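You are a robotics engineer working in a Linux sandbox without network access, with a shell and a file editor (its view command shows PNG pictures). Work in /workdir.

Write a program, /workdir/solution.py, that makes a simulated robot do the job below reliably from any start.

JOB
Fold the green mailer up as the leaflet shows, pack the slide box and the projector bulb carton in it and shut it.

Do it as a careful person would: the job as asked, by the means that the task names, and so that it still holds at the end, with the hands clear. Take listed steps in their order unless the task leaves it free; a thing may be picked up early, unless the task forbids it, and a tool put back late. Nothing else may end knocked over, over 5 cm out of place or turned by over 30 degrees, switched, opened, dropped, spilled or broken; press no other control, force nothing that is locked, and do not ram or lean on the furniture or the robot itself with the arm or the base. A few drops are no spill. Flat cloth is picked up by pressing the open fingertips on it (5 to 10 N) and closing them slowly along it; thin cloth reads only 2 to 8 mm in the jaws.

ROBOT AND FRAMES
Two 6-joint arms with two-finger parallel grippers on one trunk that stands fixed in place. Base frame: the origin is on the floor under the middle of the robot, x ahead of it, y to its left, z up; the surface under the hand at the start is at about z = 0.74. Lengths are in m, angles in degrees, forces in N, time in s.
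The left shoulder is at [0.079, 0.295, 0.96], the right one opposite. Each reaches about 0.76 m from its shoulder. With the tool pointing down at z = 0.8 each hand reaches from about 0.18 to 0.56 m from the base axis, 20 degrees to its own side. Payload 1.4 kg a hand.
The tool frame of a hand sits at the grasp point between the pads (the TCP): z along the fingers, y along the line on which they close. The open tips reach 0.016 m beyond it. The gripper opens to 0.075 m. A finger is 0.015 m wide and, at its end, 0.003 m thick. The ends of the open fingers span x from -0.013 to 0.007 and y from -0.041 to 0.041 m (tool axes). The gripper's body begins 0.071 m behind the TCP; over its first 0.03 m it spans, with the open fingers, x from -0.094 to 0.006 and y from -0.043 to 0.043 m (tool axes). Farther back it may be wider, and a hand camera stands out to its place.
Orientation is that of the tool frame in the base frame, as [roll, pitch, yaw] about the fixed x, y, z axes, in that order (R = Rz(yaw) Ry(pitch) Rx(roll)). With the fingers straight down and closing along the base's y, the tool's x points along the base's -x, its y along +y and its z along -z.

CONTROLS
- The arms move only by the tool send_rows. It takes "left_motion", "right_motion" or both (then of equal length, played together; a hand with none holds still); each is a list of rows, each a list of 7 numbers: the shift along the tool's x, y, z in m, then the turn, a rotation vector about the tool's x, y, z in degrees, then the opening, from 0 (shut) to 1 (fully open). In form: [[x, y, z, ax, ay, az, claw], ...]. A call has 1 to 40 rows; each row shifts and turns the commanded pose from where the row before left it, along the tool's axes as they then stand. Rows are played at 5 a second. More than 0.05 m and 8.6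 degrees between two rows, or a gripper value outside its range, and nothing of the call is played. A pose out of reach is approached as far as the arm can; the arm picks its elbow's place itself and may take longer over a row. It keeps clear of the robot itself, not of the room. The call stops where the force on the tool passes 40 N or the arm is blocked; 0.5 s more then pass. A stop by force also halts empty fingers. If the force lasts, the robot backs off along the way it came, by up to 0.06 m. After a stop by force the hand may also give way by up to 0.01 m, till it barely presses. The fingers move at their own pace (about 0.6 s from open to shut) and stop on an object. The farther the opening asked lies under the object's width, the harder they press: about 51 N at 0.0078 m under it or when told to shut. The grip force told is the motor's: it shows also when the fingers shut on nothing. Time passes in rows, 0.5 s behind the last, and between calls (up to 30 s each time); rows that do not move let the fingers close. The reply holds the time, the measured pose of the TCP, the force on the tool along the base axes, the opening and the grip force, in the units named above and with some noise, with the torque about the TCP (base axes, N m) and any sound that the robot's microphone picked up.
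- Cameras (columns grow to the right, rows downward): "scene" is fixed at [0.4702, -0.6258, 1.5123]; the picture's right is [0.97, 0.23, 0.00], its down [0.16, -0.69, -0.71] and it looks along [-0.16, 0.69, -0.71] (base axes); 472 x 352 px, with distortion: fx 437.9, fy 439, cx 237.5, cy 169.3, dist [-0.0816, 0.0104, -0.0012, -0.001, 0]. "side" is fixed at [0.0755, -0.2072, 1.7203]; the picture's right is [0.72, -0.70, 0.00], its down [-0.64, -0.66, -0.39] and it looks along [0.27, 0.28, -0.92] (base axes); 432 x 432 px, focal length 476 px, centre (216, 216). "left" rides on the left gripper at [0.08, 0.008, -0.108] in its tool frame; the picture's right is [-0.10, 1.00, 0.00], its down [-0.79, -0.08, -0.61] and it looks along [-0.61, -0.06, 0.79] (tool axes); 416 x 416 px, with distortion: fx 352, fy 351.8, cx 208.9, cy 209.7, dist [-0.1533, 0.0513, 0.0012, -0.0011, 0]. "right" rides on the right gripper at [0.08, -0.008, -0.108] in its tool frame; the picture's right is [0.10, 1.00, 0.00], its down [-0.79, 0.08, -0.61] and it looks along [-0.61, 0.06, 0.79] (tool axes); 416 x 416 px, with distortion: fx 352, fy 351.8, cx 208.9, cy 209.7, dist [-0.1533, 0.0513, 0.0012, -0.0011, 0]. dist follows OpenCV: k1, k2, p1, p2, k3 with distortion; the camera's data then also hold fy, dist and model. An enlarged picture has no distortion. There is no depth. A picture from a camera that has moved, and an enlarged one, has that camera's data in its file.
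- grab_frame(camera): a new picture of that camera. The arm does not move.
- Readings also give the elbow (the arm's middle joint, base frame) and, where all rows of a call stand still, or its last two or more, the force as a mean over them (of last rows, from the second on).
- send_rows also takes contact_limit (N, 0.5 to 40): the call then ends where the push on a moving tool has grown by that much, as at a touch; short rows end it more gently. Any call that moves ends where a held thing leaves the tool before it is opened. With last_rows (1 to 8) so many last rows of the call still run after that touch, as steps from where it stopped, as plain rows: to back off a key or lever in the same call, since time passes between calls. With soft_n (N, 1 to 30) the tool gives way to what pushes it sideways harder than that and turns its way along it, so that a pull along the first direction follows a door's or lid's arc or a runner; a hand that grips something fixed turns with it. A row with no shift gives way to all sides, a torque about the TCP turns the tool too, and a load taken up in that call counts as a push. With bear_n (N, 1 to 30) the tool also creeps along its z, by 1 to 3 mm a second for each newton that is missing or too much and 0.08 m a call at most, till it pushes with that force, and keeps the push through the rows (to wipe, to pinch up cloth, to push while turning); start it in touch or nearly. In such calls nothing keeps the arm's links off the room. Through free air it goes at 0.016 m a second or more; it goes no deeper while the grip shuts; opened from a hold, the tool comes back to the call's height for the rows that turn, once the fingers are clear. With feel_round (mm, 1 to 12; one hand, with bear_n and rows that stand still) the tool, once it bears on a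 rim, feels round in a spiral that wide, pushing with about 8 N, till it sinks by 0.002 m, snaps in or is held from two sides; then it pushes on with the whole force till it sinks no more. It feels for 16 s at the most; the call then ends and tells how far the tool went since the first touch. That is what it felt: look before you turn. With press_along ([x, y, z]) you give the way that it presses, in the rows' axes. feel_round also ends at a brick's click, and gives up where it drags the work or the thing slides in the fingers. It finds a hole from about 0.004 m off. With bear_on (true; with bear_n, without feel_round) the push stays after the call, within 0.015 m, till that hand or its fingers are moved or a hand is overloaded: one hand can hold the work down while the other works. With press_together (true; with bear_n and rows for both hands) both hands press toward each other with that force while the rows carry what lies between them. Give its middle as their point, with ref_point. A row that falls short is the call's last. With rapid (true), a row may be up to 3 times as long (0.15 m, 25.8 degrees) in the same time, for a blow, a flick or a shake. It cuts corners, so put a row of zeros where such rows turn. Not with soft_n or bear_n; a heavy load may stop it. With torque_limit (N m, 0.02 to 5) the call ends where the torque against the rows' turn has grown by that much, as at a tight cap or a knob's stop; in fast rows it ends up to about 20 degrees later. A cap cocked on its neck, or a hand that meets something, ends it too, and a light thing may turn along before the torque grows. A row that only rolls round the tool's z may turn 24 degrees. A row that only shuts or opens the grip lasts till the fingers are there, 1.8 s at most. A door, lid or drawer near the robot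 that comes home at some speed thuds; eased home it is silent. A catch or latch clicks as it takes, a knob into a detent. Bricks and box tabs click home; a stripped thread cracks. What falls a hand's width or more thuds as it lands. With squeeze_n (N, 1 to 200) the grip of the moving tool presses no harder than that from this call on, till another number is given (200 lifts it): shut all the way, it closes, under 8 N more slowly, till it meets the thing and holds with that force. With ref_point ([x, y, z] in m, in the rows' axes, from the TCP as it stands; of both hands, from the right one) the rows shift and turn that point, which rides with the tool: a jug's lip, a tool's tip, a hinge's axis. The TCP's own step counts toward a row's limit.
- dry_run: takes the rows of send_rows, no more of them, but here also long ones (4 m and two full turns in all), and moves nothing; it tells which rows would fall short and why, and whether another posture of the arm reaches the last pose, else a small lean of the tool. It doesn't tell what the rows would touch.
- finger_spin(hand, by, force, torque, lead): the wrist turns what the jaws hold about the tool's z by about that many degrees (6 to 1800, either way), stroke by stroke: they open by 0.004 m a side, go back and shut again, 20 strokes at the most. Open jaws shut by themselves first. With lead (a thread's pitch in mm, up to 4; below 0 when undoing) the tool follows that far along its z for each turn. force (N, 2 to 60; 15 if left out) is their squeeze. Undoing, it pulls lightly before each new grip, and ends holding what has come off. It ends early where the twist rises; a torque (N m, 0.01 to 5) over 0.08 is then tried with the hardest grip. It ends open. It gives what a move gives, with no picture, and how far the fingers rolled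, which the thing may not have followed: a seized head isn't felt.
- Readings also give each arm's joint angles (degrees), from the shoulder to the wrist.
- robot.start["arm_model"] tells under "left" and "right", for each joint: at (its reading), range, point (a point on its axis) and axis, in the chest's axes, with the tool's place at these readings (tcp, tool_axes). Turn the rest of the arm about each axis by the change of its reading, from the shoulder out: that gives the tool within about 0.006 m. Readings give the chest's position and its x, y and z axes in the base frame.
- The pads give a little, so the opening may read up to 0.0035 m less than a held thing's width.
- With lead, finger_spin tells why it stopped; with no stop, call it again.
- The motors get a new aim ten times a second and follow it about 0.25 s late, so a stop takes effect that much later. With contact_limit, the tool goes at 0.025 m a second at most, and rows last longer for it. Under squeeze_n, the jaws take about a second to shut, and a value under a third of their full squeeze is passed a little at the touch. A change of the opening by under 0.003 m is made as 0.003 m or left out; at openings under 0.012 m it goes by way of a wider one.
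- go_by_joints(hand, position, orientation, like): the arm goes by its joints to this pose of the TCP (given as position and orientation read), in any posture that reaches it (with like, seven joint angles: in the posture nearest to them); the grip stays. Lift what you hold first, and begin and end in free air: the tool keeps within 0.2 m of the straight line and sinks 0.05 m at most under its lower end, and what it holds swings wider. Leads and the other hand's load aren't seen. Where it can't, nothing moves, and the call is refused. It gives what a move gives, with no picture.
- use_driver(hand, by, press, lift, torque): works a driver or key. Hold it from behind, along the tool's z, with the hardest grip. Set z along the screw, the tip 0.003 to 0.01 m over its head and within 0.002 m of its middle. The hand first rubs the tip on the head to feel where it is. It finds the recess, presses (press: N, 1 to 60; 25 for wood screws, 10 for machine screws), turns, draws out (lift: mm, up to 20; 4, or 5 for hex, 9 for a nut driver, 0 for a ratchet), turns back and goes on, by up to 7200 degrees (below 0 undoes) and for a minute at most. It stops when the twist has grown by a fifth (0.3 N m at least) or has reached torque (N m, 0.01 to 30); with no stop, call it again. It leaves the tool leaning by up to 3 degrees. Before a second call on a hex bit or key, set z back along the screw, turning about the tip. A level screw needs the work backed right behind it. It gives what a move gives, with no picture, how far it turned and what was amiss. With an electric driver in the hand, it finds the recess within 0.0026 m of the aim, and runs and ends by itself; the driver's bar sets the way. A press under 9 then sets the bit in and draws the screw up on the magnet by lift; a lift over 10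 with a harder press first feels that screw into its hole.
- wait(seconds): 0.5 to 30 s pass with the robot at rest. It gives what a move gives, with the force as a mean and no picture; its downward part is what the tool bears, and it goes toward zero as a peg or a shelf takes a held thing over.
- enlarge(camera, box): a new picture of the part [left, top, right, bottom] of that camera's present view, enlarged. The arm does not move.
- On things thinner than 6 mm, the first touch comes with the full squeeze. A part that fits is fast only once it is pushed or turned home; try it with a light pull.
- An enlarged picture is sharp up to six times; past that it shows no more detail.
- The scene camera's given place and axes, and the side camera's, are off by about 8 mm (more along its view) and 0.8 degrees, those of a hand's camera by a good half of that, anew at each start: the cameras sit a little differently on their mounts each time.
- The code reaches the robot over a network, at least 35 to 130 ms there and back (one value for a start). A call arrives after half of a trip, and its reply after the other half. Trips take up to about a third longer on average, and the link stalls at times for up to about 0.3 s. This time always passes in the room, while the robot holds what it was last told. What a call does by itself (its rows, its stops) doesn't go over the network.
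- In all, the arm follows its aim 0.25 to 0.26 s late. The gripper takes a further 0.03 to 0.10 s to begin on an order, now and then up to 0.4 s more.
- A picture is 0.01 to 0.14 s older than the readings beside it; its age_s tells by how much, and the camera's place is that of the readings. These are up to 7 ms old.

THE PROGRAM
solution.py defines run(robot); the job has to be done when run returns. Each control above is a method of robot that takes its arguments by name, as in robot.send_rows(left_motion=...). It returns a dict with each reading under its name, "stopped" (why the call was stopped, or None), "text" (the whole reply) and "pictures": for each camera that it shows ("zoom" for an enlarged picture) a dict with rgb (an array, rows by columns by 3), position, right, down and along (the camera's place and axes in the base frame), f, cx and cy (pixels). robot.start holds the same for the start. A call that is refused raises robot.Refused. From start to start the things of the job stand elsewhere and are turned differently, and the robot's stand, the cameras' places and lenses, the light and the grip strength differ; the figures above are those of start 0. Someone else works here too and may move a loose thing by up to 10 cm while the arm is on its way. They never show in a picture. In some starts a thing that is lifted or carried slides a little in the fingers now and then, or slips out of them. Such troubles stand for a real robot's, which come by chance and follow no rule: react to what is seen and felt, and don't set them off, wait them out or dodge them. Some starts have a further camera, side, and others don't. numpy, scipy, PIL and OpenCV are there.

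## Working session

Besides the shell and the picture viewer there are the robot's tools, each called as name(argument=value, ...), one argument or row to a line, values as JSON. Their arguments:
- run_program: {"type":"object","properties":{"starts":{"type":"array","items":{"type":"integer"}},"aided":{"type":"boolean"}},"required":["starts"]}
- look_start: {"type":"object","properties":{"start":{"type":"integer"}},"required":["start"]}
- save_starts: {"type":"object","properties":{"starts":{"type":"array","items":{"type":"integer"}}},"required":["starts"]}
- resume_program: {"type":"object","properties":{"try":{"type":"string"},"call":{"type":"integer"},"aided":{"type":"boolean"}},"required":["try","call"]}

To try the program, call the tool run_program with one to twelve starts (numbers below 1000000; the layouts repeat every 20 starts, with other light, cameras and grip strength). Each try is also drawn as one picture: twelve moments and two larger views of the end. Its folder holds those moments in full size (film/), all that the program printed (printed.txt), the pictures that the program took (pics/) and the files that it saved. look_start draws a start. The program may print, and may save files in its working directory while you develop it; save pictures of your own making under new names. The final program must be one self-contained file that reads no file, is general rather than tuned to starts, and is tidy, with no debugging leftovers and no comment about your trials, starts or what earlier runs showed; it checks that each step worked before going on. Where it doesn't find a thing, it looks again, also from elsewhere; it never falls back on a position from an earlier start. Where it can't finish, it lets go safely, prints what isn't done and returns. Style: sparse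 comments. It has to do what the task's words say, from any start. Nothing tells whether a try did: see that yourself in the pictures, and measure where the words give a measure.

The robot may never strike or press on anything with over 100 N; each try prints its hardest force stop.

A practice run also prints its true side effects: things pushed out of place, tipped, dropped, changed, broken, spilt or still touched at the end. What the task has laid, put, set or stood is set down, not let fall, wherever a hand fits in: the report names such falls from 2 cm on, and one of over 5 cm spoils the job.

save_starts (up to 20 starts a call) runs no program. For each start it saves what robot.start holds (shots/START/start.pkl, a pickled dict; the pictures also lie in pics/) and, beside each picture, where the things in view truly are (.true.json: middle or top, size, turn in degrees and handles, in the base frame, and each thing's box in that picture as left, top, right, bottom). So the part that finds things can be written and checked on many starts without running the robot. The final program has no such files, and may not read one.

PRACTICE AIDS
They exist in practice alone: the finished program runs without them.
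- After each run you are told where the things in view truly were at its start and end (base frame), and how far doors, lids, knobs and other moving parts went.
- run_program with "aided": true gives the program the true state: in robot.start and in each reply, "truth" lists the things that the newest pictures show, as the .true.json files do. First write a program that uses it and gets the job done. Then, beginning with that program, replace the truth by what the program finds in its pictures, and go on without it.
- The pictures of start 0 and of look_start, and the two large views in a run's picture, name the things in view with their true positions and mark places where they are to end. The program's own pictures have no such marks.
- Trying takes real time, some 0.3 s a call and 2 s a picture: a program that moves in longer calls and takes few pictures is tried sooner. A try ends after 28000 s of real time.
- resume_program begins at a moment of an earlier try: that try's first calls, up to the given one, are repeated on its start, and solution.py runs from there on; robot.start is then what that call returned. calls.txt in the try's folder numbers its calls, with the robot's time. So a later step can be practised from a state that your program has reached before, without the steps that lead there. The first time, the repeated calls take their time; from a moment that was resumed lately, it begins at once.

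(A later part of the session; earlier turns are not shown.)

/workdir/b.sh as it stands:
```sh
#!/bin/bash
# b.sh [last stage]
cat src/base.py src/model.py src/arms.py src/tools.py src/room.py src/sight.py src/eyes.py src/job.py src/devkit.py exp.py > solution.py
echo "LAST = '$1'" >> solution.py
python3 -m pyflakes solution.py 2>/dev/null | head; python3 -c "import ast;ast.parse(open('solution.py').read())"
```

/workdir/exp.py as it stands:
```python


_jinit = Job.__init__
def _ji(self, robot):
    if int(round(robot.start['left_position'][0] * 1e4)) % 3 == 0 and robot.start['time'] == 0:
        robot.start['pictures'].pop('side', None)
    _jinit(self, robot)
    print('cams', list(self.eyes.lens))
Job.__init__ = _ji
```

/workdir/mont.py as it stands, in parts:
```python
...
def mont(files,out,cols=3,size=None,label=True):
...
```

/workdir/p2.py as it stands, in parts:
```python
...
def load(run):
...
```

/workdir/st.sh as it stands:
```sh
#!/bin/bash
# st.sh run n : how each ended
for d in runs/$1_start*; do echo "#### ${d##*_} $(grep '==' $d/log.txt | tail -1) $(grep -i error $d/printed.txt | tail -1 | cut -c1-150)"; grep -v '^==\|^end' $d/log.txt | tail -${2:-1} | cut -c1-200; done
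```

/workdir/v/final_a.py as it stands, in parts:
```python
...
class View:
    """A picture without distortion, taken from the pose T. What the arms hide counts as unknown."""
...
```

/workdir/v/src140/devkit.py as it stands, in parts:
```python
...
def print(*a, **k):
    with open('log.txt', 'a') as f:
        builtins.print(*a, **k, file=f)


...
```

```bash
cd /workdir; cat mont.py; for s in 205 215 216 217; do echo $s; ls runs/141_start$s/pics/*.png | wc -l; done; ls runs/141_start217/pics | grep png | tail -70 | tr '\n' ' '; cat runs/141_start217/pics/$(ls runs/141_start217/pics | grep json | tail -1)
```

```text
import sys,cv2,numpy as np
def mont(files,out,cols=3,size=None,label=True):
    ims=[cv2.imread(f) if isinstance(f,str) else f for f in files]
    if size:
        ims=[cv2.resize(i,None,fx=size/max(i.shape[:2]),fy=size/max(i.shape[:2]),interpolation=cv2.INTER_CUBIC if size>max(i.shape[:2]) else cv2.INTER_AREA) for i in ims]
    h=max(i.shape[0] for i in ims);w=max(i.shape[1] for i in ims)
    rows=(len(ims)+cols-1)//cols
    M=np.zeros((rows*h,cols*w,3),np.uint8)
    for k,i in enumerate(ims):
        r,c=divmod(k,cols);M[r*h:r*h+i.shape[0],c*w:c*w+i.shape[1]]=i
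        if label and isinstance(files[k],str): cv2.putText(M,files[k].split('/')[-1][:-4],(c*w+3,r*h+13),0,.45,(0,255,255),1)
    cv2.imwrite(out,M)
if __name__=='__main__':
    mont(sys.argv[4:],sys.argv[1],int(sys.argv[2]),int(sys.argv[3]) or None)
205
248
215
229
216
207
217
136
140_right.png 141_left.png 142_zoom.png 144_left.png 153_zoom.png 154_left.png 155_zoom.png 165_zoom.png 166_right.png 182_zoom.png 183_right.png 184_left.png 185_zoom.png 198_zoom.png 199_right.png 200_left.png 201_zoom.png 211_zoom.png 212_right.png 213_left.png 214_zoom.png 230_zoom.png 231_right.png 232_left.png 233_zoom.png 238_zoom.png 239_right.png 240_left.png 246_right.png 248_right.png 250_right.png 251_left.png 258_zoom.png 259_right.png 260_left.png 270_zoom.png 271_right.png 272_left.png 273_zoom.png 284_zoom.png 285_right.png 286_left.png 287_zoom.png 295_zoom.png 296_right.png 297_zoom.png 304_zoom.png 305_right.png 306_zoom.png 317_zoom.png 318_right.png 319_left.png 331_zoom.png 332_right.png 333_left.png 342_zoom.png 343_right.png 344_left.png 351_zoom.png 352_right.png 353_left.png 354_zoom.png 360_zoom.png 361_right.png 362_left.png 363_zoom.png 370_zoom.png 371_right.png 372_left.png 373_zoom.png {"position": [0.1844, -0.5625, 1.3617], "right": [0.9593, -0.2824, 0.0], "down": [-0.1764, -0.599, -0.7811], "along": [0.2206, 0.7493, -0.6244], "f": 851.3, "cx": 106.9, "cy": 134.0, "age_s": 0.127}
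```

View /workdir/runs/141_start217/film.png

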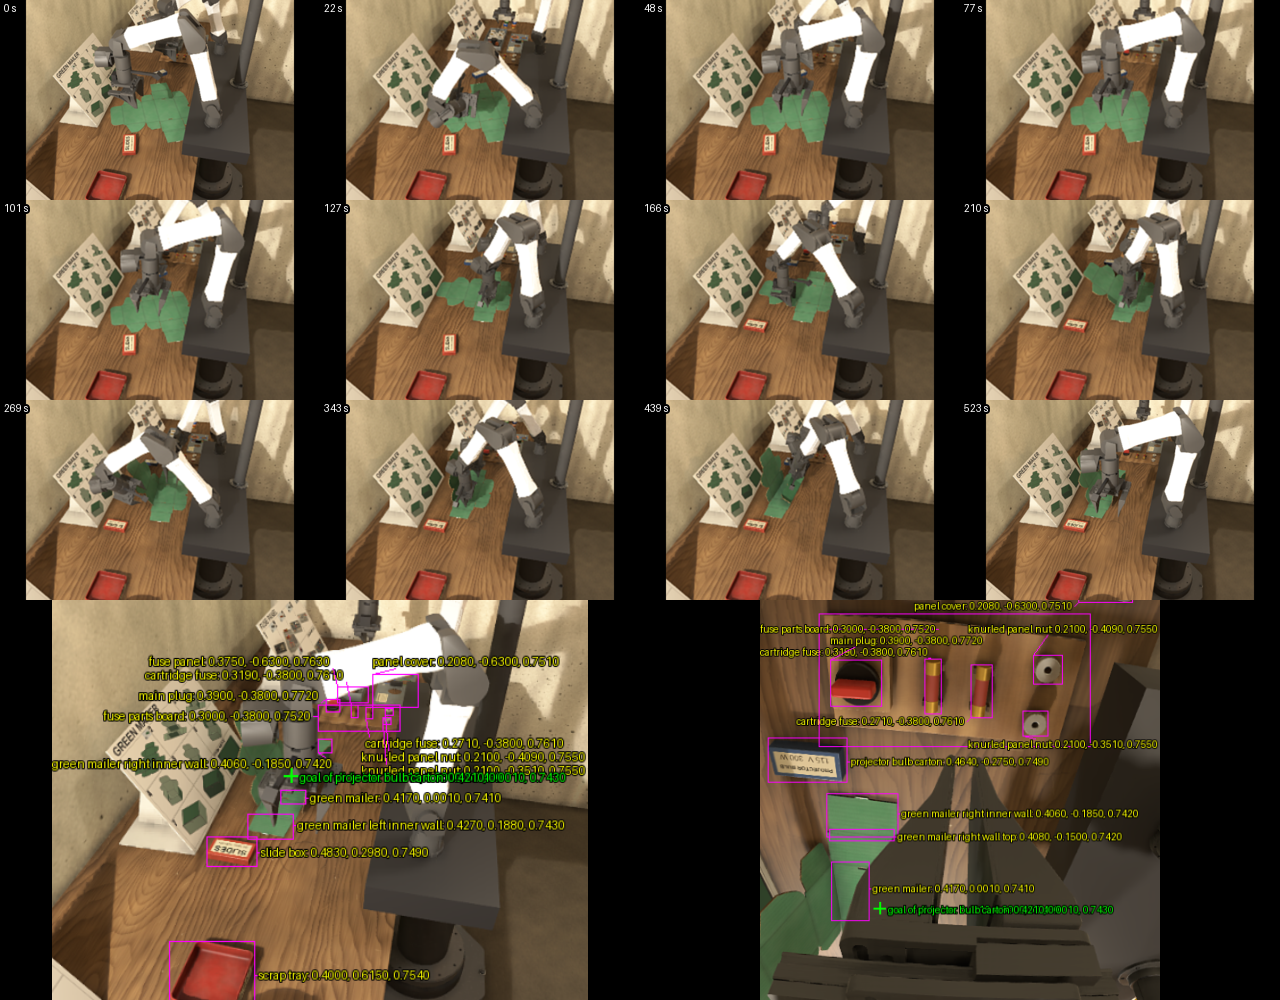

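```bash
cd /workdir && cp exp.py v/exp_drop.py && echo > exp.py && ./b.sh && echo ok
```

```text
ok
```

run_program(
  starts=[205,215,216,217,202],
  aided=true,
)

```text
start 205: the program ran to its end; ended at 884 s after 589 calls; force stops 1, the hardest at 40 N; side effects: none; picture: runs/142_start205/film.png
truly, at the start (base frame, m): green mailer middle [0.377, 0.095, 0.741], turned -79.0 degrees; slide box middle [0.543, 0.328, 0.749], turned -109.0 degrees; green mailer inside top [0.381, 0.096, 0.743], turned -79.0 degrees; projector bulb carton middle [0.558, -0.146, 0.749], turned 4.0 degrees; cartridge fuse middle [0.371, -0.43, 0.761], turned -90.0 degrees; cartridge fuse middle [0.419, -0.43, 0.761], turned -90.0 degrees; knurled panel nut middle [0.31, -0.459, 0.755], turned -90.0 degrees; knurled panel nut middle [0.31, -0.401, 0.755], turned -90.0 degrees; fuse parts board middle [0.4, -0.43, 0.752], turned -90.0 degrees; main plug middle [0.49, -0.43, 0.772], turned -90.0 degrees; worn impeller middle [0.32, 0.61, 0.753], turned -90.0 degrees; panel cover middle [0.308, -0.68, 0.751], turned -90.0 degrees; fuse panel middle [0.475, -0.68, 0.763], turned -90.0 degrees; green mailer left inner wall middle [0.342, 0.279, 0.741], turned to -0.0 degrees (shut 90.0, open 0.0); pump strainer middle [0.425, 0.8, 0.904], turned -90.0 degrees; scrap tray middle [0.5, 0.565, 0.754], turned -90.0 degrees
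truly, at the end (base frame, m): green mailer middle [0.376, 0.021, 0.741], turned -91.0 degrees; slide box middle [0.376, 0.028, 0.752], turned -90.0 degrees; green mailer inside top [0.38, 0.021, 0.743], turned -91.0 degrees; projector bulb carton middle [0.38, 0.022, 0.771], turned 90.0 degrees; knurled panel nut middle [0.31, -0.401, 0.755], turned -90.0 degrees; knurled panel nut middle [0.31, -0.459, 0.755], turned -90.0 degrees; cartridge fuse middle [0.371, -0.43, 0.761], turned -90.0 degrees; cartridge fuse middle [0.419, -0.43, 0.761], turned -90.0 degrees; fuse parts board middle [0.4, -0.43, 0.752], turned -90.0 degrees; main plug middle [0.49, -0.43, 0.772], turned -90.0 degrees; worn impeller middle [0.32, 0.61, 0.753], turned -90.0 degrees; scrap tray middle [0.5, 0.565, 0.754], turned -90.0 degrees; panel cover middle [0.308, -0.68, 0.751], turned -90.0 degrees; green mailer left wall top middle [0.377, 0.101, 0.807], turned to 81.3 degrees (shut 90.0, open 0.0); green mailer left front ear middle [0.348, 0.101, 0.773], turned to 89.5 degrees (shut 90.0, open 0.0); green mailer left outer wall middle [0.377, 0.104, 0.774], turned to 89.6 degrees (shut 90.0, open 0.0)
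truly, parts that move: green mailer left inner wall turns from 90 (shut) to 0 (open) degrees: -0 at the start, -0.2 to 110.5 on the way, 98 at the end; green mailer left wall top turns from 90 (shut) to 0 (open) degrees: -0 at the start, -0.3 to 91.7 on the way, 81.3 at the end; green mailer left outer wall turns from 90 (shut) to 0 (open) degrees: -0 at the start, -3.5 to 90.8 on the way, 89.6 at the end; green mailer left front ear turns from 90 (shut) to 0 (open) degrees: -0 at the start, -12.8 to 172 on the way, 89.5 at the end; green mailer back wall turns from 90 (shut) to 0 (open) degrees: -0 at the start, -0 to 95.5 on the way, 91.2 at the end; green mailer right back ear turns from 90 (shut) to 0 (open) degrees: 0 at the start, -14.5 to 172 on the way, 89.5 at the end; green mailer right outer wall turns from 90 (shut) to 0 (open) degrees: -0 at the start, -2.9 to 90.5 on the way, 89.6 at the end; green mailer front wall turns from 90 (shut) to 0 (open) degrees: 0 at the start, 0 to 142.7 on the way, 89.2 at the end

start 215: the program ran to its end; ended at 763 s after 525 calls; force stops 1, the hardest at 40 N; side effects: none; picture: runs/142_start215/film.png
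truly, at the start (base frame, m): green mailer middle [0.316, 0.019, 0.741], turned -95.0 degrees; slide box middle [0.566, 0.312, 0.749], turned 92.0 degrees; green mailer inside top [0.32, 0.019, 0.743], turned -95.0 degrees; projector bulb carton middle [0.577, -0.217, 0.749], turned 15.0 degrees; knurled panel nut middle [0.31, -0.459, 0.755], turned -90.0 degrees; knurled panel nut middle [0.31, -0.401, 0.755], turned -90.0 degrees; cartridge fuse middle [0.371, -0.43, 0.761], turned -90.0 degrees; cartridge fuse middle [0.419, -0.43, 0.761], turned -90.0 degrees; fuse parts board middle [0.4, -0.43, 0.752], turned -90.0 degrees; main plug middle [0.49, -0.43, 0.772], turned -90.0 degrees; worn impeller middle [0.32, 0.61, 0.753], turned -90.0 degrees; panel cover middle [0.308, -0.68, 0.751], turned -90.0 degrees; scrap tray middle [0.5, 0.565, 0.754], turned -90.0 degrees; green mailer right inner wall middle [0.3, -0.167, 0.741], turned to -0.0 degrees (shut 90.0, open 0.0); fuse panel middle [0.475, -0.68, 0.763], turned -90.0 degrees; pump strainer middle [0.425, 0.8, 0.904], turned -90.0 degrees
truly, at the end (base frame, m): green mailer middle [0.37, 0.01, 0.741], turned -90.0 degrees; slide box middle [0.371, 0.01, 0.752], turned 91.0 degrees; green mailer inside top [0.374, 0.01, 0.743], turned -90.0 degrees; projector bulb carton middle [0.37, 0.01, 0.771], turned 91.0 degrees; knurled panel nut middle [0.31, -0.401, 0.755], turned -90.0 degrees; knurled panel nut middle [0.31, -0.459, 0.755], turned -90.0 degrees; cartridge fuse middle [0.371, -0.43, 0.761], turned -90.0 degrees; cartridge fuse middle [0.419, -0.43, 0.761], turned -90.0 degrees; fuse parts board middle [0.4, -0.43, 0.752], turned -90.0 degrees; main plug middle [0.49, -0.43, 0.772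], turned -90.0 degrees; worn impeller middle [0.32, 0.61, 0.753], turned -90.0 degrees; panel cover middle [0.308, -0.68, 0.751], turned -90.0 degrees; scrap tray middle [0.5, 0.565, 0.754], turned -90.0 degrees; green mailer left wall top middle [0.37, 0.09, 0.807], turned to 85.4 degrees (shut 90.0, open 0.0); green mailer left front ear middle [0.341, 0.09, 0.773], turned to 89.5 degrees (shut 90.0, open 0.0); green mailer left outer wall middle [0.37, 0.094, 0.774], turned to 89.6 degrees (shut 90.0, open 0.0)
truly, parts that move: green mailer right inner wall turns from 90 (shut) to 0 (open) degrees: -0 at the start, -0 to 110.1 on the way, 95.6 at the end; green mailer left inner wall turns from 90 (shut) to 0 (open) degrees: -0 at the start, -0 to 110.2 on the way, 93.9 at the end; green mailer left wall top turns from 90 (shut) to 0 (open) degrees: -0 at the start, -0 to 89.9 on the way, 85.4 at the end; green mailer back wall turns from 90 (shut) to 0 (open) degrees: -0 at the start, -0 to 101.4 on the way, 91.1 at the end; green mailer right back ear turns from 90 (shut) to 0 (open) degrees: 0 at the start, -13.8 to 169.1 on the way, 89.5 at the end; green mailer left back ear turns from 90 (shut) to 0 (open) degrees: 0 at the start, -15 to 165.3 on the way, 89.5 at the end; green mailer lid turns from 90 (shut) to 0 (open) degrees: -0 at the start, -7 to 91.5 on the way, 91.5 at the end; green mailer right outer wall turns from 90 (shut) to 0 (open) degrees: -0 at the start, -0.9 to 90.5 on the way, 89.6 at the end

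start 216: the program ran to its end; ended at 757 s after 518 calls; force stops 3, the hardest at 40 N; side effects: none; picture: runs/142_start216/film.png
truly, at the start (base frame, m): green mailer middle [0.414, -0.036, 0.741], turned -57.0 degrees; slide box middle [0.598, 0.247, 0.749], turned -161.0 degrees; green mailer inside top [0.417, -0.034, 0.743], turned -57.0 degrees; projector bulb carton middle [0.622, -0.124, 0.749], turned -128.0 degrees; worn impeller middle [0.37, 0.51, 0.753], turned -90.0 degrees; pump strainer middle [0.475, 0.7, 0.904], turned -90.0 degrees; pump housing middle [0.484, 0.692, 0.869], turned -90.0 degrees; pump gasket middle [0.475, 0.7, 0.841], turned -90.0 degrees; green mailer front wall middle [0.344, -0.082, 0.741], turned to 0.0 degrees (shut 90.0, open 0.0); green mailer right front ear middle [0.401, -0.168, 0.741], turned to -0.0 degrees (shut 90.0, open 0.0); pump motor middle [0.475, 0.7, 0.828], turned -90.0 degrees; green mailer left front ear middle [0.288, 0.004, 0.741], turned to -0.0 degrees (shut 90.0, open 0.0); green mailer right outer wall middle [0.477, -0.133, 0.741], turned to -0.0 degrees (shut 90.0, open 0.0); green mailer right wall top middle [0.497, -0.163, 0.741], turned to -0.0 degrees (shut 90.0, open 0.0); scrap tray middle [0.55, 0.465, 0.754], turned -90.0 degrees; green mailer left outer wall middle [0.35, 0.06, 0.741], turned to -0.0 degrees (shut 90.0, open 0.0)
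truly, at the end (base frame, m): green mailer middle [0.375, -0.038, 0.741], turned -89.0 degrees; slide box middle [0.458, 0.299, 0.749], turned -179.0 degrees; green mailer inside top [0.379, -0.038, 0.743], turned -89.0 degrees; projector bulb carton middle [0.463, -0.276, 0.749], turned 171.0 degrees; worn impeller middle [0.37, 0.51, 0.753], turned -90.0 degrees; fuse parts board middle [0.45, -0.53, 0.752], turned -90.0 degrees; green mailer right inner wall middle [0.377, -0.225, 0.742], turned to 0.4 degrees (shut 90.0, open 0.0); green mailer right wall top middle [0.377, -0.19, 0.742], turned to 0.2 degrees (shut 90.0, open 0.0); pump strainer middle [0.475, 0.7, 0.904], turned -90.0 degrees; main plug middle [0.54, -0.53, 0.772], turned -90.0 degrees; green mailer right lid wing middle [0.444, -0.133, 0.855], turned to 0.1 degrees (shut 90.0, open 0.0); green mailer left inner wall middle [0.372, 0.141, 0.775], turned to -2.2 degrees (shut 90.0, open 0.0); pump housing middle [0.484, 0.692, 0.869], turned -90.0 degrees; scrap tray middle [0.55, 0.465, 0.754], turned -90.0 degrees; green mailer right outer wall middle [0.376, -0.154, 0.742], turned to 0.3 degrees (shut 90.0, open 0.0); green mailer right front ear middle [0.34, -0.116, 0.777], turned to 95.6 degrees (shut 90.0, open 0.0)
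truly, parts that move: green mailer front wall turns from 90 (shut) to 0 (open) degrees: 0 at the start, -1.6 to 146.1 on the way, 77.9 at the end; green mailer right front ear turns from 90 (shut) to 0 (open) degrees: -0 at the start, -21.8 to 172 on the way, 95.6 at the end; green mailer left front ear turns from 90 (shut) to 0 (open) degrees: -0 at the start, -21.8 to 170.2 on the way, 87.9 at the end; green mailer right outer wall turns from 90 (shut) to 0 (open) degrees: -0 at the start, -1.9 to 6.3 on the way, 0.3 at the end; green mailer right wall top turns from 90 (shut) to 0 (open) degrees: -0 at the start, -1 to 1.1 on the way, 0.2 at the end; green mailer left outer wall turns from 90 (shut) to 0 (open) degrees: -0 at the start, -2.1 to 90.5 on the way, 11.1 at the end; green mailer left inner wall turns from 90 (shut) to 0 (open) degrees: -0 at the start, -6.3 to 20.5 on the way, -2.2 at the end; green mailer right inner wall turns from 90 (shut) to 0 (open) degrees: -0 at the start, -0 to 1.6 on the way, 0.4 at the end

start 217: the program ran to its end; ended at 897 s after 630 calls; force stops 0; side effects: none; picture: runs/142_start217/film.png
truly, at the start (base frame, m): green mailer middle [0.283, 0.124, 0.741], turned -66.0 degrees; slide box middle [0.388, 0.392, 0.749], turned -74.0 degrees; green mailer inside top [0.286, 0.125, 0.743], turned -66.0 degrees; projector bulb carton middle [0.385, -0.162, 0.749], turned 47.0 degrees; green mailer right front ear middle [0.25, -0.004, 0.741], turned to -0.0 degrees (shut 90.0, open 0.0); green mailer left lid wing middle [0.395, 0.279, 0.741], turned to 0.0 degrees (shut 90.0, open 0.0); green mailer right wall top middle [0.345, -0.015, 0.741], turned to -0.0 degrees (shut 90.0,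 open 0.0); green mailer right inner wall middle [0.36, -0.047, 0.741], turned to -0.0 degrees (shut 90.0, open 0.0); green mailer right outer wall middle [0.331, 0.018, 0.741], turned to -0.0 degrees (shut 90.0, open 0.0); green mailer left back ear middle [0.316, 0.251, 0.741], turned to 0.0 degrees (shut 90.0, open 0.0); green mailer left wall top middle [0.22, 0.262, 0.741], turned to -0.0 degrees (shut 90.0, open 0.0); green mailer front wall middle [0.207, 0.089, 0.741], turned to 0.0 degrees (shut 90.0, open 0.0); green mailer left inner wall middle [0.206, 0.294, 0.741], turned to -0.0 degrees (shut 90.0, open 0.0); green mailer left outer wall middle [0.235, 0.229, 0.741], turned to -0.0 degrees (shut 90.0, open 0.0); green mailer lid middle [0.434, 0.192, 0.741], turned to -0.0 degrees (shut 90.0, open 0.0); green mailer right back ear middle [0.4, 0.064, 0.741], turned to 0.0 degrees (shut 90.0, open 0.0)
truly, at the end (base frame, m): green mailer middle [0.421, 0.026, 0.741], turned -95.0 degrees; cartridge fuse middle [0.271, -0.38, 0.761], turned -90.0 degrees; cartridge fuse middle [0.319, -0.38, 0.761], turned -90.0 degrees; main plug middle [0.39, -0.38, 0.772], turned -90.0 degrees; knurled panel nut middle [0.21, -0.409, 0.755], turned -90.0 degrees; fuse parts board middle [0.3, -0.38, 0.752], turned -90.0 degrees; knurled panel nut middle [0.21, -0.351, 0.755], turned -90.0 degrees; panel cover middle [0.208, -0.63, 0.751], turned -90.0 degrees; scrap tray middle [0.4, 0.615, 0.754], turned -90.0 degrees; fuse panel middle [0.375, -0.63, 0.763], turned -90.0 degrees; green mailer left wall top middle [0.428, 0.106, 0.807], turned to 81.9 degrees (shut 90.0, open 0.0); green mailer left front ear middle [0.399, 0.109, 0.773], turned to 89.5 degrees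 (shut 90.0, open 0.0); fuse panel leaflet middle [0.589, -0.63, 0.873], turned -90.0 degrees; green mailer left outer wall middle [0.429, 0.109, 0.774], turned to 89.6 degrees (shut 90.0, open 0.0); green mailer left inner wall middle [0.428, 0.102, 0.776], turned to 97.4 degrees (shut 90.0, open 0.0); green mailer right wall top middle [0.414, -0.054, 0.807], turned to 83.7 degrees (shut 90.0, open 0.0)
truly, parts that move: green mailer right front ear turns from 90 (shut) to 0 (open) degrees: -0 at the start, -12.4 to 172 on the way, 89.5 at the end; green mailer left lid wing turns from 90 (shut) to 0 (open) degrees: 0 at the start, -5.4 to 172 on the way, 97.3 at the end; green mailer right wall top turns from 90 (shut) to 0 (open) degrees: -0 at the start, -0.7 to 99.1 on the way, 83.7 at the end; green mailer right inner wall turns from 90 (shut) to 0 (open) degrees: -0 at the start, -0.1 to 110.2 on the way, 95.6 at the end; green mailer right outer wall turns from 90 (shut) to 0 (open) degrees: -0 at the start, -4.5 to 90.5 on the way, 89.6 at the end; green mailer left back ear turns from 90 (shut) to 0 (open) degrees: 0 at the start, -21.6 to 172 on the way, 89.5 at the end; green mailer left wall top turns from 90 (shut) to 0 (open) degrees: -0 at the start, -0 to 95.3 on the way, 81.9 at the end; green mailer front wall turns from 90 (shut) to 0 (open) degrees: 0 at the start, 0 to 142.5 on the way, 89.2 at the end

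start 202: the program ran to its end; ended at 806 s after 544 calls; force stops 0; side effects: none; picture: runs/142_start202/film.png
truly, at the start (base frame, m): green mailer middle [0.349, 0.02, 0.741], turned -69.0 degrees; slide box middle [0.473, 0.265, 0.749], turned 4.0 degrees; green mailer inside top [0.352, 0.021, 0.743], turned -69.0 degrees; projector bulb carton middle [0.544, -0.142, 0.749], turned -158.0 degrees; green mailer left inner wall middle [0.283, 0.195, 0.741], turned to -0.0 degrees (shut 90.0, open 0.0); green mailer left wall top middle [0.295, 0.162, 0.741], turned to -0.0 degrees (shut 90.0, open 0.0); green mailer left back ear middle [0.39, 0.145, 0.741], turned to 0.0 degrees (shut 90.0, open 0.0); green mailer left outer wall middle [0.308, 0.128, 0.741], turned to -0.0 degrees (shut 90.0, open 0.0); green mailer left lid wing middle [0.47, 0.168, 0.741], turned to 0.0 degrees (shut 90.0, open 0.0); knurled panel nut middle [0.31, -0.459, 0.755], turned -90.0 degrees; knurled panel nut middle [0.31, -0.401, 0.755], turned -90.0 degrees; green mailer left front ear middle [0.235, 0.087, 0.741], turned to -0.0 degrees (shut 90.0, open 0.0); cartridge fuse middle [0.371, -0.43, 0.761], turned -90.0 degrees; green mailer back wall middle [0.427, 0.049, 0.741], turned to -0.0 degrees (shut 90.0, open 0.0); cartridge fuse middle [0.419, -0.43, 0.761], turned -90.0 degrees; green mailer lid middle [0.504, 0.078, 0.741], turned to -0.0 degrees (shut 90.0, open 0.0)
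truly, at the end (base frame, m): green mailer middle [0.364, 0.008, 0.741], turned -91.0 degrees; slide box middle [0.369, 0.006, 0.752], turned -91.0 degrees; green mailer inside top [0.368, 0.008, 0.743], turned -91.0 degrees; projector bulb carton middle [0.364, 0.01, 0.771], turned -91.0 degrees; knurled panel nut middle [0.31, -0.401, 0.755], turned -90.0 degrees; knurled panel nut middle [0.31, -0.459, 0.755], turned -90.0 degrees; cartridge fuse middle [0.371, -0.43, 0.761], turned -90.0 degrees; cartridge fuse middle [0.419, -0.43, 0.761], turned -90.0 degrees; fuse parts board middle [0.4, -0.43, 0.752], turned -90.0 degrees; main plug middle [0.49, -0.43, 0.772], turned -90.0 degrees; worn impeller middle [0.32, 0.61, 0.753], turned -90.0 degrees; panel cover middle [0.308, -0.68, 0.751], turned -90.0 degrees; scrap tray middle [0.5, 0.565, 0.754], turned -90.0 degrees; green mailer left wall top middle [0.365, 0.089, 0.807], turned to 81.3 degrees (shut 90.0, open 0.0); green mailer left front ear middle [0.336, 0.089, 0.773], turned to 89.5 degrees (shut 90.0, open 0.0); green mailer left outer wall middle [0.365, 0.092, 0.774], turned to 89.6 degrees (shut 90.0, open 0.0)
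truly, parts that move: green mailer left inner wall turns from 90 (shut) to 0 (open) degrees: -0 at the start, -0 to 110 on the way, 97.9 at the end; green mailer left wall top turns from 90 (shut) to 0 (open) degrees: -0 at the start, -0 to 91.1 on the way, 81.3 at the end; green mailer left back ear turns from 90 (shut) to 0 (open) degrees: 0 at the start, -15.1 to 172 on the way, 89.5 at the end; green mailer left outer wall turns from 90 (shut) to 0 (open) degrees: -0 at the start, -0.1 to 90.7 on the way, 89.6 at the end; green mailer left lid wing turns from 90 (shut) to 0 (open) degrees: 0 at the start, 0 to 172 on the way, 97.6 at the end; green mailer left front ear turns from 90 (shut) to 0 (open) degrees: -0 at the start, -17.2 to 172 on the way, 89.5 at the end; green mailer back wall turns from 90 (shut) to 0 (open) degrees: -0 at the start, -0.1 to 95.7 on the way, 91.2 at the end; green mailer lid turns from 90 (shut) to 0 (open) degrees: -0 at the start, -6.9 to 91.5 on the way, 91.5 at the end
```

```bash
cd /workdir; ./st.sh 142 1; cut -c1-190 runs/142_start216/log.txt | awk 'NR<3||/== front_wall/{p=(NR>=3)} NR<3||p' | head -90
```

```text
#### start202 == close 544 t=806 
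 @542 shut [364 9] -1   li=91? tu=90?
#### start205 == close 589 t=884 
drift
#### start215 == close 525 t=763 
drift
#### start216 == ears 286 t=454 
TROUBLE the left wall does not stay rolled
#### start217 == close 630 t=897 
drift
survey [11, 12] 27 chi 0.48 0.86 [3 -4 0] [1 0 -1 -2 2 3] [0 -0 -0 -2 1 -2]
== survey 62 t=79
== front_wall 227 t=351
drift
 @238 step [388 4] 1   fr=81 ba=89/72
ear r [47 -49 19] e [6 -8 -0] g0.0 
 @247 ear [388 3] 1   ba=63 Rfrea=-0? Rbaea=98
ear r [-47 -49 19] e [-1 -7 -4] g0.0 
 @255 ear [388 3] 1   fr=71 Rfrea=99
 @266 step [389 5] 1   
ear l [47 49 19] e [5 5 3] g0.0 
 @275 ear [388 6] 0   ba=62 Lfrea=0? Lbaea=95 Rbaea=98/94
ear l [-47 49 19] e [-2 4 -2] g0.0 
 @284 ear [388 6] 0   fr=71 Lfrea=96
== ears 286 t=454
pinched r [-66 -48 42] e [1 -5 -2] g2.6 
 @294 pinch_front [388 4] 1   fr=87
 @300 bring [370 -3] -0   
 @308 prop_back [370 -4] -0   ba=84
 @316 raise_flap [370 -5] 0   Lou=6 Lto=5 Lin=5
 @322 raise_flap [369 -5] 0   Lou=90 Lto=70 Lin=12
 @331 sweep_in [371 -6] 0   Lto=86
in r [-10 26 40] e [-1 -9 -6] g0.0 
in r [-10 45 18] e [-2 -4 -5] g0.0 
in r [-10 64 11] e [-1 1 -1] g0.0 
in r [-10 72 11] e [1 2 2] g0.0 
in r [-10 72 11] e [0 4 3] g0.0 
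in r [-10 72 11] e [-1 4 2] g0.0 
in r [-10 72 5] e [3 4 6] g0.0 
in r [-10 72 5] e [5 3 3] g0.0 
 @343 clamp [371 -14] -2   fr=85 ba=81 Lfrea=96/87 Lou=90/54 Lto=81/38 Lin=95/8
 @350 prop_back [373 -11] 3   ba=84 Lou=90/51 Lto=81/38 Lin=95/8
seat 6 0 l [-12 78 69] e [-0 10 -3] g4.0 
seat 10 0 l [-12 78 69] e [1 10 -3] g4.0 
seat 14 0 l [-12 78 69] e [2 10 -3] g4.0 
seat 18 0 l [-12 78 69] e [2 11 -3] g4.0 
seat 18 0 l [-12 78 69] e [2 12 -3] g4.2 
 @363 latch [374 -11] 3   Lfrea=96/92 Lou=90/52 Lto=81/57 Lin=95/11
STOP in row 8 (left hand): the force on the tool passed its limit at 40 N (th move<latch<side_wall<left_wall l [3 95 63] F[2 -0 0] q[19 18 146 -29 62 20]
STOP in row 5 (left hand): the force on the tool passed its limit at 40 N (th move<latch<side_wall<left_wall l [8 94 61] F[-1 1 1] q[20 19 145 -30 64 21] r [3 72 15] F[1 -0 -0] q[42 39 123 -
Drawing back, as a move ended early (stopped in row 5 (left hand): the force on the tool passed its limit at 40 N (the readings are from after the stop); the commanded pose is now the measur
drift
drift
 @376 locate [380 -4] 1 E[1 30 -0] s0.4 fr=83? Lfrea=96? Lou=70? Lto=81? Lin=95? Rbaea=98?
 @377 side_wall [381 -33] 1   ba=79? Lou=43? Lto=21? Lin=45?
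pinched r [-58 -48 44] e [0 1 -1] g2.9 
 @385 pinch_front [381 -34] 1   fr=87 Lfrea=96/83 Lto=21/64 Lin=45/2 Rbaea=98/93
 @391 bring [363 3] 0   Lto=21/64 Lin=45/2
 @399 raise_flap [364 0] 0   Lou=43/40 Lto=21/64 Lin=45/2
 @405 raise_flap [363 -1] -0   Lfrea=96/88 Lbaea=95/101 Lou=72 Lto=60/92 Lin=45/8
Drawing back, as the left flap has not come up.
 @414 locate [377 16] -0 E[-2 52 -1] s0.2 ba=84? Lfrea=96? Lbaea=95? Lou=18? Lto=60? Lin=45/-2 Rbaea=98?
 @419 locate [380 -36] 1   fr=81? ba=78? Lou=7? Lin=45/-2
 @420 side_wall [380 -36] 1   Lou=10? Lto=0? Lin=34/-2
pinched r [-59 -48 43] e [-0 2 -0] g2.9 
 @428 pinch_front [380 -36] 0   fr=86 Lfrea=96/88 Lto=-0/28 Lin=34/-2 Rbaea=98/93
 @434 bring [364 2] -0   Lto=-0/28 Lin=34/-2
 @442 raise_flap [364 0] 0   Lou=8/13 Lto=5/28 Lin=34/-2
 @448 raise_flap [364 -2] -0   Lou=22 Lto=16/43 Lin=34/2
Drawing back, as the left flap has not come up.
 @457 locate [380 -27] 0 E[0 12 -1] s0.5 fr=80? Lfrea=96? Lou=1? Lto=16? Lin=34/-2 Rbaea=98?
 @458 side_wall [380 -38] 0   Lou=8? Lto=7? Lin=23/-2
pinched r [-60 -48 43] e [-1 2 1] g2.6 
 @466 pinch_front [380 -39] 0   fr=87 Lfrea=96/88 Lto=7/26 Lin=23/-2 Rbaea=98/93
 @472 bring [367 1] 0   Lto=7/26 Lin=23/-2
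 @480 prop_back [366 1] 1   ba=84 Lou=8/11 Lto=7/31 Lin=23/-0
 @488 raise_flap [366 -0] 0   Lou=12 Lto=7/31 Lin=23/-0
 @494 raise_flap [366 -2] 0   Lou=21 Lto=24/40 Lin=23/2
Drawing back, as the left flap has not come up.
 @503 locate [379 -7] 1 E[0 33 -1] s0.3 fr=79? ba=86? Lfrea=96? Lou=20? Lto=24? Lin=23/-2 Rbaea=98?
 @508 locate [380 -39] 0   ba=82? Lou=0? Lin=23/-2
TROUBLE the left wall does not stay rolled
```

```bash
cd /workdir && cut -c1-170 runs/142_start217/log.txt
```

```text
survey [12, 11] 27 chi 0.49 0.74 [-12 6 0] [-0 0 1 2 0 -0] [0 0 -1 2 0 -3]
== survey 62 t=78
 @66 item slide 0.95 [373 393 740] [0 -0 1 -1]
 @70 item bulb  0.38 [174 34 740] [8 279 1 41]
 @72 item bulb  0.14 [310 -176 740] [-55 37 1 50]
 @73 item bulb  0.25 [527 224 740] [387 147 1 45]
 @77 item bulb  0.35 [148 348 740] [221 511 1 43]
 @79 item bulb  0.18 [414 330 740] [388 303 1 89]
 @87 item bulb  1.00 [374 -162 740] [-1 -0 1 -1]
 @90 item bulb  1.00 [373 -160 740] [-1 1 1 1]
picked r [-24 -302 9] e [-2 2 -2] g39.2 
put r [4 -438 9] e [-5 1 -2] g39.2 
 @97 item bulb  0.98 [451 -273 740] [-1 -2 1 1]
 @99 locate [269 126] 25   
lag [12 -24][-2 5 9] [-4 -9][1 3 8]
lag [5 -11][-3 5 10] [-2 -0][0 4 10]
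lag [3 -8][-4 7 12] [-1 2][1 4 9]
 @113 slide [285 4] 5   
lag [1 0][-2 3 9] [-10 -4][3 2 6]
lag [1 1][-2 2 9] [-4 -3][4 1 7]
 @125 slide [275 -1] 0   
 @127 item slide 1.00 [373 393 740] [0 1 1 -1]
picked l [100 394 9] e [-4 1 -1] g53.6 
put l [196 301 9] e [-4 -0 -2] g53.6 
 @136 item slide 1.00 [468 300 740] [2 -0 1 1]
== square 137 t=156
pry1 l [80 91 2] e [1 2 -3] g65.5 
pry2 l [80 88 17] e [2 0 -7] g46.1 
 @146 step [274 -5] -0   Lbaea=14
wedged l [96 55 29] e [1 6 0] g58.3 
under l [102 61 53] e [-1 2 -11] g59.0 
raised l [59 61 77] e [5 2 -9] g58.7 
 @162 lift_back [278 -5] -1   ba=34 Lbaea=15
lag [14 1][-4 1 9] [25 7][-5 -1 13]
lag [1 -1][-5 1 10] [16 5][-6 -1 14]
lag [-1 -2][-4 0 8] [6 4][-6 -2 12]
 @176 slide [314 1] -1   ba=32?
lag [-5 3][4 -0 5] [-5 -4][3 1 8]
lag [-3 3][4 -1 6] [-4 -4][4 2 9]
lag [-1 3][4 -2 6] [-3 -3][4 3 7]
 @189 slide [305 -0] 0   
wedged l [96 55 29] e [-4 -3 1] g60.1 
under l [102 61 53] e [-2 -2 1] g60.1 
raised l [10 63 65] e [1 4 0] g60.5 
 @205 lift_back [302 3] 3   ba=53 Lbaea=15
== raise_back 206 t=275
pinched l [67 105 31] e [-1 -0 0] g2.2 
 @213 over_back [332 3] -3   ba=62 Lbaea=15/9
over 146 l [28 105 25] e [-0 -1 3] g2.2 
 @218 over_back [335 4] -3   ba=129? Lbaea=0/-15 Rbaea=-0/-11 Rou=0/-3
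over 153 l [27 104 24] e [-1 -2 5] g2.5 
 @221 over_back [333 5] -3  s0.5 ba=147? Lbaea=0/-21 Rbaea=-0/-23
 @229 over_back [332 5] -3   ba=87 Lbaea=0 Rbaea=-0/-12 Rou=0
== back_wall 230 t=323
lag [5 -0][-4 1 8] [16 1][-5 0 9]
lag [-3 0][-5 -0 7] [4 2][-5 -1 10]
 @242 slide [399 -4] -0   ba=81
lag [-4 4][3 -3 6] [-3 -4][3 1 6]
lag [-2 2][4 -3 6] [-2 -4][3 2 8]
 @254 slide [390 -0] 0   
pry1 l [-81 66 2] e [-2 -5 -2] g67.7 
pry2 l [-76 66 19] e [-2 -1 -4] g61.2 
 @263 pry_front [391 0] 0   fr=11 ba=73
pry1 l [-79 66 2] e [-2 -4 -2] g65.2 
pry2 l [-75 66 19] e [-2 -1 -4] g60.1 
STOP in row 2 (left hand): the held thing left the tool; the commanded pose i move<pry<pry_front<insist l [-82 67 24] F[1 -0 1] q[40 58 71 73 71 -54]
drift
 @274 pry_front [393 0] -1   fr=19
fold l [-6 -70 26] e [-13 2 2] g0.0 
 @285 over_front [402 1] -2   fr=84
== front_wall 287 t=416
drift
 @298 step [401 0] -2   Rbaea=-0?
ear r [47 -49 19] e [5 -2 -1] g0.0 
 @307 ear [400 -1] -2   ba=64 Rbaea=96
ear r [-47 -49 19] e [-0 -3 -4] g0.0 
 @315 ear [400 -1] -2   fr=71 Rfrea=98
 @325 step [401 1] -3   
ear l [47 49 19] e [4 2 -1] g0.0 
 @334 ear [400 1] -3   ba=64 Lbaea=97
ear l [-47 49 19] e [-2 1 -3] g0.0 
 @342 ear [400 2] -3   fr=71 Lfrea=99
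== ears 344 t=517
pinched r [-66 -48 42] e [4 1 -5] g2.5 
 @352 pinch_front [400 -1] -2   fr=88
 @358 bring [376 -1] -0   
 @365 prop_back [376 -1] -0   ba=87
 @372 raise_flap [375 -2] -0   Lou=6 Lto=5 Lin=5
 @378 raise_flap [374 -3] -0   Lou=91 Lto=75 Lin=12
 @386 sweep_in [375 -3] -1   fr=86 Lto=86
in r [-10 26 40] e [6 -2 -3] g0.0 
in r [-10 45 18] e [3 1 -2] g0.0 
in r [-10 64 11] e [2 -6 -4] g0.0 
in r [-10 72 11] e [4 -3 -2] g0.0 
in r [-10 72 11] e [2 3 2] g0.0 
in r [-10 72 11] e [2 4 1] g0.0 
in r [-10 72 5] e [2 4 1] g0.0 
in r [-10 72 5] e [4 6 1] g0.0 
 @397 clamp [377 -3] -2   Lfrea=99/89 Lbaea=97/89 Lto=81 Lin=95/101
 @403 prop_back [376 -4] -1   ba=88
pressed l [-12 78 68] e [3 -2 1] g3.6 
out r [-12 10 80] e [1 -3 -3] g0.0 
 @413 latch [376 -3] -1   fr=89? Lou=90 Lto=86/82 Lin=93/98
== left_wall 414 t=601
pinched l [-53 48 44] e [1 2 -2] g2.9 
 @421 pinch_front [379 -5] -2   
 @426 bring [370 0] -0   
 @433 raise_flap [370 1] -0   Rou=4 Rto=5 Rin=5
 @439 raise_flap [371 4] 0   Rou=91 Rto=76 Rin=12
 @447 sweep_in [372 5] 0   Rto=84/88
in l [-10 -26 40] e [2 0 -1] g0.0 
in l [-10 -45 18] e [2 -1 -0] g0.0 
in l [-10 -64 11] e [4 3 1] g0.0 
in l [-10 -72 11] e [6 6 2] g0.0 
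in l [-10 -72 11] e [3 -5 8] g0.0 
in l [-10 -72 11] e [3 -5 8] g0.0 
in l [-10 -72 5] e [0 -4 1] g0.0 
in l [-10 -72 5] e [1 -6 2] g0.0 
 @458 clamp [375 5] -0   Lto=86? Rfrea=98/90 Rbaea=96/90 Rto=81 Rin=95
pressed r [-12 -78 68] e [6 2 2] g3.6 
out l [-12 -10 80] e [0 2 -2] g0.0 
 @468 latch [376 7] -1   Lto=86/82 Rou=90
== right_wall 469 t=663
 @473 item slide 1.00 [468 301 740] [1 1 1 1]
picked l [89 296 8] e [3 2 -2] g53.6 
 @478 lay_in [374 4] -0   
put l [6 0 13] e [0 -1 -1] g53.6 
 @486 lay_in [377 5] -1   
 @487 item slide 0.33 [381 -2 743] [9 -0 0 -1]
 @490 item slide 0.91 [380 8 743] [-0 -1 0 -0]
 @494 item bulb  1.00 [451 -273 740] [-2 -2 1 1]
picked r [77 -277 8] e [2 -3 -5] g39.2 
 @499 lay_in [377 6] -1   Lin=93?
put r [6 -0 32] e [-0 -3 -7] g39.2 
 @507 lay_in [377 6] -1   Lin=93/98
 @507 item bulb  0.00 [381 6 762] [4 1 0 -0]
 @510 item bulb  0.99 [380 2 762] [-1 2 0 1]
== pack 512 t=732
pinched r [-52 -48 44] e [2 -3 -5] g2.9 
 @519 pinch_front [379 7] -0   
 @524 bring [372 2] 0   
 @532 pinch_lid [375 -0] 0   Lin=93?
over 12 l [42 5 211] e [-3 2 0] g0.0 
over 46 l [12 5 198] e [0 1 -6] g0.0 
over 80 l [1 5 175] e [-1 3 -9] g0.0 
over 102 l [5 5 160] e [-2 4 -10] g0.0 
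 @543 tuck [377 -1] 1   tu=61
over 31 l [37 107 115] e [-3 -1 -0] g0.0 
over 82 l [16 82 115] e [-1 -1 -1] g0.0 
over 134 l [22 49 115] e [3 0 -0] g0.0 
over 175 l [44 35 115] e [-4 1 -6] g0.0 
 @555 look_at_wing [378 0] -0   li=0 Lwi=100
pinched l [-52 48 44] e [1 -1 -4] g2.9 
 @565 pinch_front [380 -3] -1   Lin=93/97
 @570 bring [370 -0] -0   
over 31 r [29 -107 112] e [1 1 -4] g0.0 
over 82 r [10 -82 111] e [4 -1 -1] g0.0 
over 134 r [22 -49 115] e [8 -3 -0] g0.0 
over 175 r [44 -35 115] e [8 -7 -1] g0.0 
 @582 look_at_wing [372 0] 0   li=-2 Rwi=91/89 Rto=86? Rin=93?
== lid_flaps 586 t=844
engaged l [37 4 148] e [1 1 -3] g40.3 
lid 6 118 l [32 4 145] e [-2 1 -0] g34.9 
 @593 lay_lid [371 6] 1   li=10 tu=115 Rin=93/96
lid 25 118 l [6 4 133] e [-2 -3 -0] g34.9 
 @597 lay_lid [370 5] 1   li=25 tu=115 Rin=93?
lid 45 118 l [-14 4 114] e [-3 -1 -6] g34.6 
 @601 lay_lid [375 5] 1   li=53 tu=109
STOP in row 4 (left hand): the held thing left the tool; the commanded pose i move<lay_lid<shut<insist l [-18 3 106] F[-1 -1 4] q[43 11 131 -6 75 -49]
lid 45 125 l [-12 4 113] e [-8 3 -11] g30.2 
 @606 lay_lid [382 8] 0   ba=90 li=59 tu=108
lid 45 132 l [-10 4 113] e [-11 8 -16] g28.1 
 @610 lay_lid [390 16] -1   li=65 tu=114/108 Rin=93/96
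laid l [-23 4 88] e [-10 8 -15] g27.4 
 @614 lay_lid [400 19] -3 E[-0 -5 -0]  li=84/81 tu=99
 @618 shut [409 23] -5 E[0 -4 -1]  li=92 tu=99/88
lid l [-72 7 66] e [-7 2 -3] g74.5 
drift
 @627 shut [408 25] -5   li=89?
drift
== close 630 t=897
```

```bash
cd /workdir && cat sv.py; ls runs/142_start216/see_3[2-6]*; python3 - <<'E'
from lib import *
ims=[]
for n in (322,331,343):
    args,before,doubt,frame,B,truth,gauge=pickle.load(open(f'runs/142_start216/see_{n}.pkl','rb'))
    row=[cv2.resize(View(*a).rgb.clip(0,255).astype(np.uint8)[:,:,::-1],(400,400)) for a in args]
    print(n,[a[0] for a in args])
    ims+=row+[np.zeros((400,400,3),np.uint8)]*(4-len(row))
mont(ims,'v/a.png',4)
E
```

```text
from lib import *
# sv.py [-p] see pkl ... : the views of these looks, with the estimate drawn in
ims=[]; plain='-p' in sys.argv
for f in [a for a in sys.argv[1:] if a.endswith('pkl')]:
    A,before,doubt,frame,angle,truth,G=pickle.load(open(f,'rb'))
    for a in A:
        v=View(*a); only=[x for x in sys.argv[1:] if x in('left','right','scene','side')]
        if only and v.name not in only: continue
        im=cv2.resize(v.rgb[:,:,::-1].clip(0,255).astype(np.uint8),None,fx=2,fy=2) if plain else overlay(v,frame,angle)
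        cv2.putText(im,f[-7:-4]+v.name,(5,30),0,1,(0,255,255),2); ims.append(im)
mont(ims,'v/a.png',min(4,len(ims)) if len(ims)>4 else min(len(ims),2) if len(ims)==4 else len(ims),380 if len(ims)>4 else 500)
runs/142_start216/see_322.pkl
runs/142_start216/see_331.pkl
runs/142_start216/see_343.pkl
runs/142_start216/see_350.pkl
runs/142_start216/see_363.pkl
322 ['scene', 'right', 'left', 'side']
331 ['scene', 'right', 'left', 'side']
343 ['scene', 'left', 'side']
```

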